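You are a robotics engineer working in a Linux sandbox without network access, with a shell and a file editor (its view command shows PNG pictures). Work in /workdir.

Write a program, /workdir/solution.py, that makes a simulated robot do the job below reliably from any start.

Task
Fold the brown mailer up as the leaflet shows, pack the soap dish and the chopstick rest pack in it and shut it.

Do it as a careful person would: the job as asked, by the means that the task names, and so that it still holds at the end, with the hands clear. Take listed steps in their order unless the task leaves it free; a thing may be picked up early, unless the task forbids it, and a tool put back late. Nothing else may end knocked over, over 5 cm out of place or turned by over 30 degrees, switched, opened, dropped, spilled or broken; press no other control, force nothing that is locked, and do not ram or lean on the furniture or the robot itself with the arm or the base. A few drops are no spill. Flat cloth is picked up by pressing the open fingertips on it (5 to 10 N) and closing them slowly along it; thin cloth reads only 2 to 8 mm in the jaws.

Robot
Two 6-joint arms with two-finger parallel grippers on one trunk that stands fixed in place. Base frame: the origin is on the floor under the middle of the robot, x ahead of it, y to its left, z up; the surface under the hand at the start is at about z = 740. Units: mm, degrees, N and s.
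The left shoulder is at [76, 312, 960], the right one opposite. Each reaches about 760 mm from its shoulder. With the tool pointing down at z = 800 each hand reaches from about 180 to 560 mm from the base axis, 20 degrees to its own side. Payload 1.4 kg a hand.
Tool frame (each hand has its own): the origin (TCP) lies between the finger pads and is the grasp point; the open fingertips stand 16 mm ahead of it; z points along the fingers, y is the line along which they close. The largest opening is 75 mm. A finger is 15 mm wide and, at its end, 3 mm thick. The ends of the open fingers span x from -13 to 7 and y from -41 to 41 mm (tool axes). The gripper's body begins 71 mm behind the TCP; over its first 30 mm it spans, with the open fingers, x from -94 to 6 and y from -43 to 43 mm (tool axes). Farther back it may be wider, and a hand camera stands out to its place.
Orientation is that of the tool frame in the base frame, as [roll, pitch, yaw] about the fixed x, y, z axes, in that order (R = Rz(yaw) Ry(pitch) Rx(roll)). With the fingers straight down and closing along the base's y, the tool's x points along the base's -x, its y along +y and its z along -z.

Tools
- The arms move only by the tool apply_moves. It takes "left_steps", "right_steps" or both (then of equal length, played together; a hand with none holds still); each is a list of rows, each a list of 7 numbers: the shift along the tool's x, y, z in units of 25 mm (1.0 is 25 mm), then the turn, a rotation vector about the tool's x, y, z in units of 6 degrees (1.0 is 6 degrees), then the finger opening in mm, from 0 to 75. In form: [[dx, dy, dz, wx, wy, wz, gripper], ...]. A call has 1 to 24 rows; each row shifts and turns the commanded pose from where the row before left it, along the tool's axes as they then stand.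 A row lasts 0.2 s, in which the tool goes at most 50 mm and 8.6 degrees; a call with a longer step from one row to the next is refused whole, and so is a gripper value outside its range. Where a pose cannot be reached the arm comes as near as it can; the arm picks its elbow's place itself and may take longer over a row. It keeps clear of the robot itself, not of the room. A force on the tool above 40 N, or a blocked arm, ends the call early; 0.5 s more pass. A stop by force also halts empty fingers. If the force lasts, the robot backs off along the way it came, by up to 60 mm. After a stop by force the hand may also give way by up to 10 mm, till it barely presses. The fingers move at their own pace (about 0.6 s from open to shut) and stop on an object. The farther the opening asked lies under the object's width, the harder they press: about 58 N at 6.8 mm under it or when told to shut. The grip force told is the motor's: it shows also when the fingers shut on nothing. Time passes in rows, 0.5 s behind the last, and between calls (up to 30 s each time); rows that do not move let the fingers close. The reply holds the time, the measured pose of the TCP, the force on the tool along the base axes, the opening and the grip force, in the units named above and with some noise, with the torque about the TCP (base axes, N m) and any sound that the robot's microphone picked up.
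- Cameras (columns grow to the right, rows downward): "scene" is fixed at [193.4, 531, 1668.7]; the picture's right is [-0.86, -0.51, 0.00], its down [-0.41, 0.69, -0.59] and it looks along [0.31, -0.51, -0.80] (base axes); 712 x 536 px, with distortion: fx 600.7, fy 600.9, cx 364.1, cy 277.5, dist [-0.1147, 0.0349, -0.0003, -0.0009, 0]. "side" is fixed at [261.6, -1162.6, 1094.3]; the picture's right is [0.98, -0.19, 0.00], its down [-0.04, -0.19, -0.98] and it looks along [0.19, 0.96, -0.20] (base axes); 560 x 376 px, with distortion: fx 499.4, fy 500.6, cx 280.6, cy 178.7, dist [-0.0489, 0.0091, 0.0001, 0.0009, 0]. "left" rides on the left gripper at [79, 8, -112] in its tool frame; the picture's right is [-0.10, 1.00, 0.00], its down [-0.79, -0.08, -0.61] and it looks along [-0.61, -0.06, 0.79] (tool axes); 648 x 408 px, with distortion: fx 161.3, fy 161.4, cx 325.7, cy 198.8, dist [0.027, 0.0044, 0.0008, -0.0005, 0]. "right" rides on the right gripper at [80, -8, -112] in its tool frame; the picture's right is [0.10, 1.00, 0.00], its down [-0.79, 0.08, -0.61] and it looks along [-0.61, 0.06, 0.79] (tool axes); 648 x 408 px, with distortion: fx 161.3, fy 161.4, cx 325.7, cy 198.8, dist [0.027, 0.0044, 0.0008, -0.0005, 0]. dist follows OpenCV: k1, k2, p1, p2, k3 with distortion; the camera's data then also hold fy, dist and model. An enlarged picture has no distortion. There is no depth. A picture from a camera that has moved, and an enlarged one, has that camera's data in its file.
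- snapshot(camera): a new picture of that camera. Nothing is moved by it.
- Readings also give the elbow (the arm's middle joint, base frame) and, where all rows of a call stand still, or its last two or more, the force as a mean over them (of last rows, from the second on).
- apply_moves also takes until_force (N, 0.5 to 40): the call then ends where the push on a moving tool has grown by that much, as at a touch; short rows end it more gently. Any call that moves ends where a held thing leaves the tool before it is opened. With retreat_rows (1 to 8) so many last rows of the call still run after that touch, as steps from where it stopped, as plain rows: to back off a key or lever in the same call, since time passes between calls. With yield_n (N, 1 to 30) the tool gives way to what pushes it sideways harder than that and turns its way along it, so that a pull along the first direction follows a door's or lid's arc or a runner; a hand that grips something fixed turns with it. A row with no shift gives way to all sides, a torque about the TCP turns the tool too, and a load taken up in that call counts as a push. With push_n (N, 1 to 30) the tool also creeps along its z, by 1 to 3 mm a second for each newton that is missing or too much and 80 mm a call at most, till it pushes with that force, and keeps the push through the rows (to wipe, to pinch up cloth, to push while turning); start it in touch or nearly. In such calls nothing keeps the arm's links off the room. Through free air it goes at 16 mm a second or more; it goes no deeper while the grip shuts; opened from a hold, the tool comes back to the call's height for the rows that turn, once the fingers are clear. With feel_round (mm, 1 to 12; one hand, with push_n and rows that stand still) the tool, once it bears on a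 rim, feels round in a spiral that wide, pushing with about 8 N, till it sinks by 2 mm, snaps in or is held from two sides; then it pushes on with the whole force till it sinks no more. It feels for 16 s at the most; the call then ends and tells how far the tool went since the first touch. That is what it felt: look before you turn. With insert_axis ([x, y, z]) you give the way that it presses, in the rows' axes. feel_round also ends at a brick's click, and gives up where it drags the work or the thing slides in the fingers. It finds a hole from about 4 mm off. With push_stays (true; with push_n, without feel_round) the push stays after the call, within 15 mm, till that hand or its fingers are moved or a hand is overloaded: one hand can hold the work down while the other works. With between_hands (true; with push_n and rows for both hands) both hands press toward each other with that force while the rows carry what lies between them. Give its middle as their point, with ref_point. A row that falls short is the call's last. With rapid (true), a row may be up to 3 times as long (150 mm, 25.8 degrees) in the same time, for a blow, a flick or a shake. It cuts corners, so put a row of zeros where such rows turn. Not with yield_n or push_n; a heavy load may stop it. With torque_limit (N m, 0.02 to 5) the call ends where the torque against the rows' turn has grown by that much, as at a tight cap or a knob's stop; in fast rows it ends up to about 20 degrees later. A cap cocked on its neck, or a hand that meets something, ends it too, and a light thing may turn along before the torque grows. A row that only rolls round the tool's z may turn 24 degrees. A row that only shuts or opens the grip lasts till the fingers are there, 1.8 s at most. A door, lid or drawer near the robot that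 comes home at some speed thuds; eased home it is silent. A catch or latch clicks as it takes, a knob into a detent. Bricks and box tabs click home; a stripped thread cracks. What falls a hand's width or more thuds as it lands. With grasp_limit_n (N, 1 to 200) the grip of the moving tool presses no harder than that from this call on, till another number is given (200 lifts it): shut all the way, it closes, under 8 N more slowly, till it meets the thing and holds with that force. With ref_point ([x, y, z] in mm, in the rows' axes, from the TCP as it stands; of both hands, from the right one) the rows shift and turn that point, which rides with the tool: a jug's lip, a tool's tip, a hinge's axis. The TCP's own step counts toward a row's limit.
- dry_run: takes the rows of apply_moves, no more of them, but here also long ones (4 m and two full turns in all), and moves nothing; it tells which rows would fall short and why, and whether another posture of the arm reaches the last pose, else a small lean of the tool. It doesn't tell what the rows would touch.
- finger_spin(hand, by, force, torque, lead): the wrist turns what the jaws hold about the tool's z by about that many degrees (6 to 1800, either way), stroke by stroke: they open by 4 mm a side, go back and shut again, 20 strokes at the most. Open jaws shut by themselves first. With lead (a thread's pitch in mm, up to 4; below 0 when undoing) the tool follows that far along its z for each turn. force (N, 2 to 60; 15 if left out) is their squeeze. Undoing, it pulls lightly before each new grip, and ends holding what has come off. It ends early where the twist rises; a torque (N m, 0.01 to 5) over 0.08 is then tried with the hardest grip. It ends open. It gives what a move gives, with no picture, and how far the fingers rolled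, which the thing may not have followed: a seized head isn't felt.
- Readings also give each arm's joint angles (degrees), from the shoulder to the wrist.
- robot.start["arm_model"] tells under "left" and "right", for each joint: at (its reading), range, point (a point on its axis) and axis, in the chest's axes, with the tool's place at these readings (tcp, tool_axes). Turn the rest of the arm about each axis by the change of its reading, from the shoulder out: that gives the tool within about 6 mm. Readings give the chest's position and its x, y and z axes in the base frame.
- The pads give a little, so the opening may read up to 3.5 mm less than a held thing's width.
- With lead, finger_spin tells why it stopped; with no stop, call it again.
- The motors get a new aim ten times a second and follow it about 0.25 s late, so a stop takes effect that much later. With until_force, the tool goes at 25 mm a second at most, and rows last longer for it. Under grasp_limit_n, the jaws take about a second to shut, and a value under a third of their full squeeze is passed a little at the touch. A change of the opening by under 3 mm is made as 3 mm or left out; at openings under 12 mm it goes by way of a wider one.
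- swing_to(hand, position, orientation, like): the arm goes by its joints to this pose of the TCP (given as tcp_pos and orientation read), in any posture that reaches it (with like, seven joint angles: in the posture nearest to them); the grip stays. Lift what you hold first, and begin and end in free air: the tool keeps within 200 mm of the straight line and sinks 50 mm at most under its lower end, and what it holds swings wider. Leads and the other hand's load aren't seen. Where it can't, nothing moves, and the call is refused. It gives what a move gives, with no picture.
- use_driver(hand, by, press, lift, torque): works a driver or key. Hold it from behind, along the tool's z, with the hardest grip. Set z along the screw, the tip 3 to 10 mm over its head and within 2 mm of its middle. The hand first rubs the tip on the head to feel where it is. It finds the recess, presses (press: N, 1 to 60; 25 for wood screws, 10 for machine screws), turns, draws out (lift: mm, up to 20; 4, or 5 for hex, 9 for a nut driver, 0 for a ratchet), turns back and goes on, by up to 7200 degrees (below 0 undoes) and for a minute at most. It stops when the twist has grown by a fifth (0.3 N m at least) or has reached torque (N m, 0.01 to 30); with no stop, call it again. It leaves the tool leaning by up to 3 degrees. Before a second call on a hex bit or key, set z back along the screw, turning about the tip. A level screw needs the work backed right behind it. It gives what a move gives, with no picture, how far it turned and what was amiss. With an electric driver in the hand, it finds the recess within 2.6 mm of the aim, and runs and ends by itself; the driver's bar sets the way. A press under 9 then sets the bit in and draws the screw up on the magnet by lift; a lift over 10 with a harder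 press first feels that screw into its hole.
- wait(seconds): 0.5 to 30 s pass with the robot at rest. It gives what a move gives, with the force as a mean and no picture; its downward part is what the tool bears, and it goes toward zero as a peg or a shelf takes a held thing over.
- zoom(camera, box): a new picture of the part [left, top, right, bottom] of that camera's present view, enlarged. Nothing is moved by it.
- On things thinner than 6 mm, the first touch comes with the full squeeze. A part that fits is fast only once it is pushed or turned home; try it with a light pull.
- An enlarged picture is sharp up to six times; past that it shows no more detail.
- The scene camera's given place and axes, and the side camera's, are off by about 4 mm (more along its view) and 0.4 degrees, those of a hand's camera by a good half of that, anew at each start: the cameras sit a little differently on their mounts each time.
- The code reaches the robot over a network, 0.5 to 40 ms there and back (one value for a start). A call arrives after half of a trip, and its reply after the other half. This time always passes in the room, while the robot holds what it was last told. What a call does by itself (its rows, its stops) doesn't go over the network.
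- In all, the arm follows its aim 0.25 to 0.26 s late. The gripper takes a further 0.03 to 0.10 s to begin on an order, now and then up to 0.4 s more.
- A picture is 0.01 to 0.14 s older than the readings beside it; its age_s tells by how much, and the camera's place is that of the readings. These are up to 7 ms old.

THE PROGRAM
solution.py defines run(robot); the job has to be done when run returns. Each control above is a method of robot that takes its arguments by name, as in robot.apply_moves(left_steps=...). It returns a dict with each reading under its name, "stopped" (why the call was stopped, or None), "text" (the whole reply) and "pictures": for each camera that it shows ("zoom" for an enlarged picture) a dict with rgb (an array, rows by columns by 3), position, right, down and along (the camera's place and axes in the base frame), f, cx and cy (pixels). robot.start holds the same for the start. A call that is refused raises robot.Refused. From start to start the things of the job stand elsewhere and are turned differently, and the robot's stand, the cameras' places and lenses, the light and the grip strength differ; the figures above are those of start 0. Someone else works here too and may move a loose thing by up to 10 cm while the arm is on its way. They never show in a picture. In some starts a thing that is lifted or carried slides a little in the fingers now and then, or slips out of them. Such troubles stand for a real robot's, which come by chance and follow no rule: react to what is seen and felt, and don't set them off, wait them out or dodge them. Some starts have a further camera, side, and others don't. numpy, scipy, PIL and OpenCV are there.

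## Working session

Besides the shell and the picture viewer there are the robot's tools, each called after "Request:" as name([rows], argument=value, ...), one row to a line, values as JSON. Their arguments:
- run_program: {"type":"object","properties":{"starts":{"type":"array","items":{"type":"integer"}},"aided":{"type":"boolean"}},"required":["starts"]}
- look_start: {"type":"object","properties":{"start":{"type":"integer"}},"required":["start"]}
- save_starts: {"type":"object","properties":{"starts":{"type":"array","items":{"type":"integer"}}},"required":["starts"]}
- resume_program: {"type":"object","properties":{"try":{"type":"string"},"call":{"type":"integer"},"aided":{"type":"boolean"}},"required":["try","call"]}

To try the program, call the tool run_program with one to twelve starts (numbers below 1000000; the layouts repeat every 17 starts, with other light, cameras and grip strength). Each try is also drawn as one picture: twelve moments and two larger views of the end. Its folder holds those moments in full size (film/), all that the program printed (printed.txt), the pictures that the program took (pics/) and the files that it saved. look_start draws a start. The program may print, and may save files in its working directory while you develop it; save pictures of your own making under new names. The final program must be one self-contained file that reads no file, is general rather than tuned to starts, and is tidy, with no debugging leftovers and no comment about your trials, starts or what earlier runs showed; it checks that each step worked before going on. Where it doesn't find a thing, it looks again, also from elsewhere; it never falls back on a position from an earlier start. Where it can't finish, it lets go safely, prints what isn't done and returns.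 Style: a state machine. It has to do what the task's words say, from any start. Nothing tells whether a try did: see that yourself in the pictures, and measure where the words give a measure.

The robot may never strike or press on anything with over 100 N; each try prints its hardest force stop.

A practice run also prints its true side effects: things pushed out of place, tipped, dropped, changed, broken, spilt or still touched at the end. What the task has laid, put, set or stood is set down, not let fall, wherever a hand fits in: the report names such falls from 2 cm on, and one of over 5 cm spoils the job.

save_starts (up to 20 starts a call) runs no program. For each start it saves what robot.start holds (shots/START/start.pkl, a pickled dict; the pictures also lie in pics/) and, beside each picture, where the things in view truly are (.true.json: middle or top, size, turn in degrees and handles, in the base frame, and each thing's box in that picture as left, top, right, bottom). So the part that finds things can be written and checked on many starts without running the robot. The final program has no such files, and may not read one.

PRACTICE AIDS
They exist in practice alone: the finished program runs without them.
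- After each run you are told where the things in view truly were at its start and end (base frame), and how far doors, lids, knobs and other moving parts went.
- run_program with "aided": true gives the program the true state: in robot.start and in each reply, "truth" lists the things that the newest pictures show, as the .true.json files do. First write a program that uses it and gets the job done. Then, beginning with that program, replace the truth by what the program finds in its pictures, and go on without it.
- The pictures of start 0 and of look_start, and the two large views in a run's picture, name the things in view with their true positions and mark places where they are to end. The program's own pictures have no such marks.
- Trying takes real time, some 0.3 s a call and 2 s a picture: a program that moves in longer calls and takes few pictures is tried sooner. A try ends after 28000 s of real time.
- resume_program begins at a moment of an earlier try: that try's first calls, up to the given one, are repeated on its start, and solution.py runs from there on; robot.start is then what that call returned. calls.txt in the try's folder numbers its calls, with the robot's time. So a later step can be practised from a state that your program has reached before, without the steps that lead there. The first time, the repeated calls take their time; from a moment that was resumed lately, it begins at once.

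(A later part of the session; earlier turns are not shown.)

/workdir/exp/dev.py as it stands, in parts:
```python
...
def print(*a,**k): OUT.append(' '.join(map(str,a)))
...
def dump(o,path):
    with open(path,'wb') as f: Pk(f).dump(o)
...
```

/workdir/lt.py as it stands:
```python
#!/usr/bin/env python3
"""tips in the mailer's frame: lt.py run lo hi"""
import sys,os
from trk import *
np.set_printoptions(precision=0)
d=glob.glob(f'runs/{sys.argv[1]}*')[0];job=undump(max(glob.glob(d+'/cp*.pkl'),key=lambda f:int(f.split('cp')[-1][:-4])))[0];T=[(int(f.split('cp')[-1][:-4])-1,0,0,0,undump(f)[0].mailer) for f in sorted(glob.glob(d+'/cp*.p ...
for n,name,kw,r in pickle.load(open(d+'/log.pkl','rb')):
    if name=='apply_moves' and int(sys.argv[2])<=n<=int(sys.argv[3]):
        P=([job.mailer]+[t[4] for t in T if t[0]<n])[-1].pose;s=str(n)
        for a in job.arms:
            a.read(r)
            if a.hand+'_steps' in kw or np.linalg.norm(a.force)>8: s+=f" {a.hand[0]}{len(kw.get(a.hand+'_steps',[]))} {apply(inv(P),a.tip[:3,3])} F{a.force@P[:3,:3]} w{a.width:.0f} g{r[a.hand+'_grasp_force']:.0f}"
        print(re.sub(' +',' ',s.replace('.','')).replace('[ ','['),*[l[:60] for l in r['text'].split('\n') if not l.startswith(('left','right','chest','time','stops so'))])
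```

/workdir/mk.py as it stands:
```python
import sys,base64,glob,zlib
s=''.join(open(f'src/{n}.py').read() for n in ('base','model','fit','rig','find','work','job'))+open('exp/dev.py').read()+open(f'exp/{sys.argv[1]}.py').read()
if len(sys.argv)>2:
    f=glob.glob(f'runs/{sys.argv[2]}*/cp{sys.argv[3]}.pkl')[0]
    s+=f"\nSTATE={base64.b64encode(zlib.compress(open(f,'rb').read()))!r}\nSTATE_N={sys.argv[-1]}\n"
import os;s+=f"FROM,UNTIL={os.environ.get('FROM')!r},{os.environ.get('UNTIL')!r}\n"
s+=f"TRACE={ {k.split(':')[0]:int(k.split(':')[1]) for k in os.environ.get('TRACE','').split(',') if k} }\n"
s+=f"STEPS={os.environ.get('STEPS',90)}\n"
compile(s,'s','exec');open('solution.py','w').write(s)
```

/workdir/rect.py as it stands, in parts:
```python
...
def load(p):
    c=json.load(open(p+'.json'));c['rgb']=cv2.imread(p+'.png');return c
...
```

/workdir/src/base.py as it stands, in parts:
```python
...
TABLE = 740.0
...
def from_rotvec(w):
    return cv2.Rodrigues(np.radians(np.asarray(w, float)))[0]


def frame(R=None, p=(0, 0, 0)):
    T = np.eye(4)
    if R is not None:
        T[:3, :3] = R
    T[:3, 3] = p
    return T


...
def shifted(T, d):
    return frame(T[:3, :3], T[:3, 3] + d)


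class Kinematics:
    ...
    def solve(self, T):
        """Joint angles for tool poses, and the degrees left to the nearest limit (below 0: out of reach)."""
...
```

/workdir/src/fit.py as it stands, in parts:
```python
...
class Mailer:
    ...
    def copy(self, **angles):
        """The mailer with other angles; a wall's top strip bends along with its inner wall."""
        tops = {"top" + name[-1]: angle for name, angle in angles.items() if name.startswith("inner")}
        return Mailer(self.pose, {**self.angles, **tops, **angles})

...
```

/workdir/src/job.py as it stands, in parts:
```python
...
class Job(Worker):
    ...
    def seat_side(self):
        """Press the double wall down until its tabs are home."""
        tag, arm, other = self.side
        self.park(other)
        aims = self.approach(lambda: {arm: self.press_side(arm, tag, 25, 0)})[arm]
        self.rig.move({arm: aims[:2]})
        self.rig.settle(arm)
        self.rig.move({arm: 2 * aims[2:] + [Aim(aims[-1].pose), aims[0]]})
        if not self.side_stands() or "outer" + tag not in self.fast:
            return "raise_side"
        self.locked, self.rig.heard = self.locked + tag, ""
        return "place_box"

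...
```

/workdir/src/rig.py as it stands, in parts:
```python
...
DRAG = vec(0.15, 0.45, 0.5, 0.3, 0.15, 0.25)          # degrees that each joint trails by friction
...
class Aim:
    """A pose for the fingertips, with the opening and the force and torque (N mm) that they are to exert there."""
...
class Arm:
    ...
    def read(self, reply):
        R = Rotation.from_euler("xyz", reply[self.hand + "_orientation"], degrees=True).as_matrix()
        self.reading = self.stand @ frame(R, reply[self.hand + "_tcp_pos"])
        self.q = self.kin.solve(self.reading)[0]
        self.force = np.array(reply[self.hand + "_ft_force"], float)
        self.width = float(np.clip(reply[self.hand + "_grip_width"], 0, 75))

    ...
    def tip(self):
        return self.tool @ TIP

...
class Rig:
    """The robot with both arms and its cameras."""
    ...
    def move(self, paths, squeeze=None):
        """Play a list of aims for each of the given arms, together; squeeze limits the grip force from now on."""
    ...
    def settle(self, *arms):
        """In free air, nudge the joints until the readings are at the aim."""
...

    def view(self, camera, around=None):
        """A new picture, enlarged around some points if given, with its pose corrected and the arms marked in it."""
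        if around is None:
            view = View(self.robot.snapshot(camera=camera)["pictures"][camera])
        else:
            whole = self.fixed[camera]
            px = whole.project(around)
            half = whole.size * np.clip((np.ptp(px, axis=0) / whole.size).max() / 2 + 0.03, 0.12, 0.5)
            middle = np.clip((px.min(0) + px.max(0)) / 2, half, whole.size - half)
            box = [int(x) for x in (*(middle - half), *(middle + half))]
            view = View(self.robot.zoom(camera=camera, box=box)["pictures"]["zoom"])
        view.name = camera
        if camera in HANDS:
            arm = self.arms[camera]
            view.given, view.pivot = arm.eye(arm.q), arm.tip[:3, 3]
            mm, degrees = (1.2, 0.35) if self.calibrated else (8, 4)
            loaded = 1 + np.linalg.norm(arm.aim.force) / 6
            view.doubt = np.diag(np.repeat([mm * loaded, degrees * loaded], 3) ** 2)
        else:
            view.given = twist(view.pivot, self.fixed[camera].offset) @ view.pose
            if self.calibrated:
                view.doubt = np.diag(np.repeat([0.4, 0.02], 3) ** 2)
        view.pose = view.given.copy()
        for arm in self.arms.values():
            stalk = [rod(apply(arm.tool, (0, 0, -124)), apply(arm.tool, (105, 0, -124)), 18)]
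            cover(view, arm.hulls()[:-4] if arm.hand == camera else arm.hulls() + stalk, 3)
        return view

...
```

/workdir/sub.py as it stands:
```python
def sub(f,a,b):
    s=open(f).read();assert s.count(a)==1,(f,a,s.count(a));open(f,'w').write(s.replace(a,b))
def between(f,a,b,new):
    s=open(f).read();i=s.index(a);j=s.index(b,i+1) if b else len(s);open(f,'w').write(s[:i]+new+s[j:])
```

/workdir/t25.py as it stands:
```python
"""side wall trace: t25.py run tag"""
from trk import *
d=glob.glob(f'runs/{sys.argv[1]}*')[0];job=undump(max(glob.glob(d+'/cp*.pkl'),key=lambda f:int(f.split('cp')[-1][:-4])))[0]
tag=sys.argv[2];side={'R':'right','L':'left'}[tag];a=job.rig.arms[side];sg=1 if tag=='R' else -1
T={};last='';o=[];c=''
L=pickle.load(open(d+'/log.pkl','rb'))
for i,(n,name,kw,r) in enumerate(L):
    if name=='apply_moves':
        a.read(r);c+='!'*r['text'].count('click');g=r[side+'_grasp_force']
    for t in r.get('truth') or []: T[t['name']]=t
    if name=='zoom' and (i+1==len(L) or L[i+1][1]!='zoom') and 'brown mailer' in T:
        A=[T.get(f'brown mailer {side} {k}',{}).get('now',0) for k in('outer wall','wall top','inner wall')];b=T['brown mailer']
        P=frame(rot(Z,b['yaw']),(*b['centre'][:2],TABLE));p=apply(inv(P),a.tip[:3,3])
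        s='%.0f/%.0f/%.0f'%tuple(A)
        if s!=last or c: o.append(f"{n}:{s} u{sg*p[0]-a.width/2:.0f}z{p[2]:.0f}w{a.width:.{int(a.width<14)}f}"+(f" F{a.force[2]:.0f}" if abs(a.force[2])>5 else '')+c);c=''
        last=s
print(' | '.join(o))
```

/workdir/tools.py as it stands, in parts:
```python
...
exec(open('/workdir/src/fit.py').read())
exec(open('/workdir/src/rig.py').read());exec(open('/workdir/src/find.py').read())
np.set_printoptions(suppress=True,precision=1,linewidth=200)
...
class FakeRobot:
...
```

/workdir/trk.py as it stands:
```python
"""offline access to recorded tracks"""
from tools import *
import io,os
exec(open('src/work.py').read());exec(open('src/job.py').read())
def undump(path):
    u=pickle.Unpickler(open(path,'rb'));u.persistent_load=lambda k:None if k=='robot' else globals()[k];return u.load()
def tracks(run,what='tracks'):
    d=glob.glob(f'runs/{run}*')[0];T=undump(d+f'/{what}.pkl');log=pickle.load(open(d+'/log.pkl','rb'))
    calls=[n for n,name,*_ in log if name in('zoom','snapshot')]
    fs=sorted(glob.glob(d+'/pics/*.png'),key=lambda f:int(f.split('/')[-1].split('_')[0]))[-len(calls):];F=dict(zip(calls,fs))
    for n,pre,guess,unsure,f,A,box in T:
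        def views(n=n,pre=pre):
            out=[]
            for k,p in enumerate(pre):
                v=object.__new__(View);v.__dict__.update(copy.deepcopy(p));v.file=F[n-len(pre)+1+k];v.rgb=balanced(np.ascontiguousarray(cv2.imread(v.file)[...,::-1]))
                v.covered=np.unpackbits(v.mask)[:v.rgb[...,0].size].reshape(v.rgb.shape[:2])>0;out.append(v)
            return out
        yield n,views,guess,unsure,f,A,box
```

Request:
resume_program(try="073_start7", call=501, aided=true)

```text
start 7: the program ran to its end; ended at 648 s after 46 calls; force stops 0; side effects: none; picture: runs/077_start7/film.png
truly, at the start (base frame, mm): brown mailer middle [425.0, 58.0, 741.0], turned -51.0 degrees; soap dish middle [485.0, 368.0, 749.0], turned 174.0 degrees; brown mailer inside top [428.0, 60.0, 743.0], turned -51.0 degrees; chopstick rest pack middle [447.0, -270.0, 748.0], turned 27.0 degrees; brown mailer left outer wall middle [344.0, 157.0, 741.0], turned to -0.0 degrees (shut 90.0, open 0.0); brown mailer left wall top middle [323.0, 183.0, 741.0], turned to 0.0 degrees (shut 90.0, open 0.0); brown mailer left front ear middle [283.0, 97.0, 741.0], turned to -0.0 degrees (shut 90.0, open 0.0); brown mailer left inner wall middle [303.0, 209.0, 741.0], turned to 0.0 degrees (shut 90.0, open 0.0); brown mailer front wall middle [357.0, 3.0, 741.0], turned to 0.0 degrees (shut 90.0, open 0.0); brown mailer left back ear middle [417.0, 205.0, 741.0], turned to 0.0 degrees (shut 90.0, open 0.0); brown mailer right front ear middle [434.0, -90.0, 741.0], turned to -0.0 degrees (shut 90.0, open 0.0); brown mailer back wall middle [493.0, 113.0, 741.0], turned to -0.0 degrees (shut 90.0, open 0.0); brown mailer left lid wing middle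 [492.0, 252.0, 741.0], turned to 0.0 degrees (shut 90.0, open 0.0); brown mailer right outer wall middle [506.0, -42.0, 741.0], turned to -0.0 degrees (shut 90.0, open 0.0); brown mailer lid middle [560.0, 167.0, 741.0], turned to -0.0 degrees (shut 90.0, open 0.0); brown mailer right wall top middle [527.0, -68.0, 741.0], turned to 0.0 degrees (shut 90.0, open 0.0)
truly, at the end (base frame, mm): brown mailer middle [430.0, 1.0, 741.0], turned -85.0 degrees; soap dish middle [379.0, 462.0, 749.0], turned 179.0 degrees; brown mailer inside top [434.0, 1.0, 743.0], turned -85.0 degrees; chopstick rest pack middle [384.0, -463.0, 748.0], turned 0.0 degrees; brown mailer left wall top middle [421.0, 96.0, 802.0], turned to 80.3 degrees (shut 90.0, open 0.0); brown mailer left inner wall middle [421.0, 92.0, 773.0], turned to 98.9 degrees (shut 90.0, open 0.0); brown mailer left outer wall middle [421.0, 99.0, 772.0], turned to 89.6 degrees (shut 90.0, open 0.0); brown mailer left front ear middle [389.0, 92.0, 770.0], turned to 89.7 degrees (shut 90.0, open 0.0); brown mailer left back ear middle [453.0, 98.0, 770.0], turned to 89.7 degrees (shut 90.0, open 0.0); brown mailer left lid wing middle [496.0, 116.0, 855.0], turned to -0.0 degrees (shut 90.0, open 0.0); brown mailer lid middle [505.0, 8.0, 855.0], turned to -17.7 degrees (shut 90.0, open 0.0); brown mailer front wall middle [372.0, -4.0, 771.0], turned to 89.4 degrees (shut 90.0, open 0.0); brown mailer back wall middle [487.0, 6.0, 772.0], turned to 89.3 degrees (shut 90.0, open 0.0); brown mailer tuck flap middle [520.0, 9.0, 934.0], turned to 23.6 degrees (shut 90.0, open 0.0); brown mailer right wall top middle [438.0, -94.0, 802.0], turned to 85.6 degrees (shut 90.0, open 0.0); brown mailer right inner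 wall middle [438.0, -90.0, 773.0], turned to 93.7 degrees (shut 90.0, open 0.0)
truly, parts that move: brown mailer left outer wall turns from 90 (shut) to 0 (open) degrees: -0 at the start, -0.1 to 90.6 on the way, 89.6 at the end; brown mailer left wall top turns from 90 (shut) to 0 (open) degrees: 0 at the start, 0 to 98.1 on the way, 80.3 at the end; brown mailer left front ear turns from 90 (shut) to 0 (open) degrees: -0 at the start, -7.4 to 170.6 on the way, 89.7 at the end; brown mailer left inner wall turns from 90 (shut) to 0 (open) degrees: 0 at the start, 0 to 111.6 on the way, 98.9 at the end; brown mailer front wall turns from 90 (shut) to 0 (open) degrees: 0 at the start, 0 to 89.4 on the way, 89.4 at the end; brown mailer left back ear turns from 90 (shut) to 0 (open) degrees: 0 at the start, -29 to 159.1 on the way, 89.7 at the end; brown mailer right front ear turns from 90 (shut) to 0 (open) degrees: -0 at the start, -0 to 91 on the way, 89.5 at the end; brown mailer back wall turns from 90 (shut) to 0 (open) degrees: -0 at the start, -0 to 89.7 on the way, 89.3 at the end
real 58 ==place_box 547
```

```bash
cd /workdir && python3 t25.py 077 L; ./lt.py 077 500 600 | cut -c1-50 | tail -14; python3 - <<'E'
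import pickle
print([(n,k.get('camera')) for n,nm,k,r in pickle.load(open('runs/077_start7/log.pkl','rb')) if nm!='apply_moves'][:22])
E
```

```text
505:90/80/99 u97z91w0.0
508 l2 [-98 -6 69] F[-2 -2 1] w0 g42
511 l1 [-99 -6 69] F[-0 -2 -0] w0 g41
512 l1 [-97 -4 71] F[-2 -5 -1] w0 g41
513 l1 [-95 -4 71] F[-1 -2 -0] w0 g41
514 l3 [-98 -9 61] F[0 1 4] w0 g42
517 l3 [-98 -9 60] F[2 3 17] w0 g41
520 l3 [-98 -10 59] F[-1 0 22] w0 g42
523 l3 [-99 -10 58] F[-0 1 22] w0 g42
526 l3 [-99 -10 58] F[1 1 24] w0 g41
529 l3 [-99 -10 58] F[-0 0 22] w0 g42
532 l3 [-97 -10 59] F[-0 -0 19] w0 g41
535 l3 [-97 -9 60] F[-1 -0 13] w0 g41
538 l3 [-98 -9 62] F[-1 -1 6] w0 g41
541 l3 [-96 -9 90] F[-3 -2 -1] w0 g41
[(504, 'scene'), (505, 'side'), (506, 'left'), (507, 'right'), (509, 'scene'), (510, 'side'), (515, 'scene'), (516, 'side'), (518, 'scene'), (519, 'side'), (521, 'scene'), (522, 'side'), (524, 'scene'), (525, 'side'), (527, 'scene'), (528, 'side'), (530, 'scene'), (531, 'side'), (533, 'scene'), (534, 'side'), (536, 'scene'), (537, 'side')]
```

```bash
cd /workdir && cat > t26.py <<'E'
"""joint lag per start"""
from trk import *
np.set_printoptions(precision=2,suppress=True,linewidth=200)
ALL={}
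for run in sys.argv[1:]:
    d=glob.glob(f'runs/{run}')[0];n0=int(d.split('start')[1]);L=pickle.load(open(d+'/log.pkl','rb'));rig=Rig(FakeRobot(n0))
    for h,a in rig.arms.items():
        C=a.reading.copy();qc=a.q.copy();s=np.zeros(6);D=[]
        for n,nm,k,r in L:
            if nm!='apply_moves': continue
            rows=k.get(h+'_steps',[])
            for row in rows:
                C=C@frame(from_rotvec(6*np.array(row[3:6])),25*np.array(row[:3]));q=a.kin.solve(C)[0];st=q-qc;qc=q
                s+=(np.sign(st)-s)*(1-np.exp(-np.abs(st)/0.3))
            a.read(r)
            if r['stopped'] or 'now the measured' in r['text']: C=a.reading.copy();qc=a.q.copy();s[:]=0;continue
            if len(rows)>3 and a.tip[2,3]>TABLE+45 and np.linalg.norm(a.force)<5 and np.abs(qc-a.q).max()<2: D.append((s.copy(),qc-a.q,a.q.copy()))
        S,E,Q=map(np.array,zip(*D));ALL[run,h]=S,E,Q
        fit=np.array([np.linalg.lstsq(np.c_[S[:,j],np.ones(len(S))],E[:,j],rcond=None)[0] for j in range(6)])
        print(n0,h[0],len(S),fit[:,0],fit[:,1],(E-S*fit[:,0]-fit[:,1]).std(0))
pickle.dump(ALL,open('lag.pkl','wb'))
E
python3 t26.py 073_start1 073_start6 073_start7 073_start10 2>&1 | sed 's/0\././g; s/  */ /g'
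```

```text
1 l 52 [.07 .33 .27 .27 .23 .12] [ .04 .22 -.32 .13 .03 .01] [.23 .28 .39 .35 .24 .23]
1 r 47 [.12 .28 .26 .37 .28 .2 ] [ .21 .11 -.42 .38 .19 .33] [.2 .45 .49 .5 .35 .22]
6 l 25 [.32 .49 .12 .06 .48 .28] [-.16 .02 -.09 -.18 -.26 -.13] [.36 .42 .37 .41 .53 .39]
6 r 66 [.16 .35 .16 .07 .22 .16] [-.09 -.42 -.04 .32 -.21 .04] [.26 .38 .45 .49 .35 .33]
7 l 59 [.13 .37 .32 .17 .28 .2 ] [ .48 .23 -.2 -.27 .06 .41] [.35 .33 .49 .44 .24 .42]
7 r 72 [.14 .22 .2 .1 .3 .17] [ .3 -.13 -.06 .09 .14 .25] [.2 .37 .52 .54 .26 .3 ]
10 l 52 [.14 .33 .11 .16 .2 .19] [ .11 .22 -.07 -.21 .18 .17] [.21 .26 .37 .43 .3 .29]
10 r 59 [.21 .32 .15 .27 .3 .24] [ .11 -.26 .2 .03 .22 .07] [.18 .32 .4 .4 .34 .26]
```

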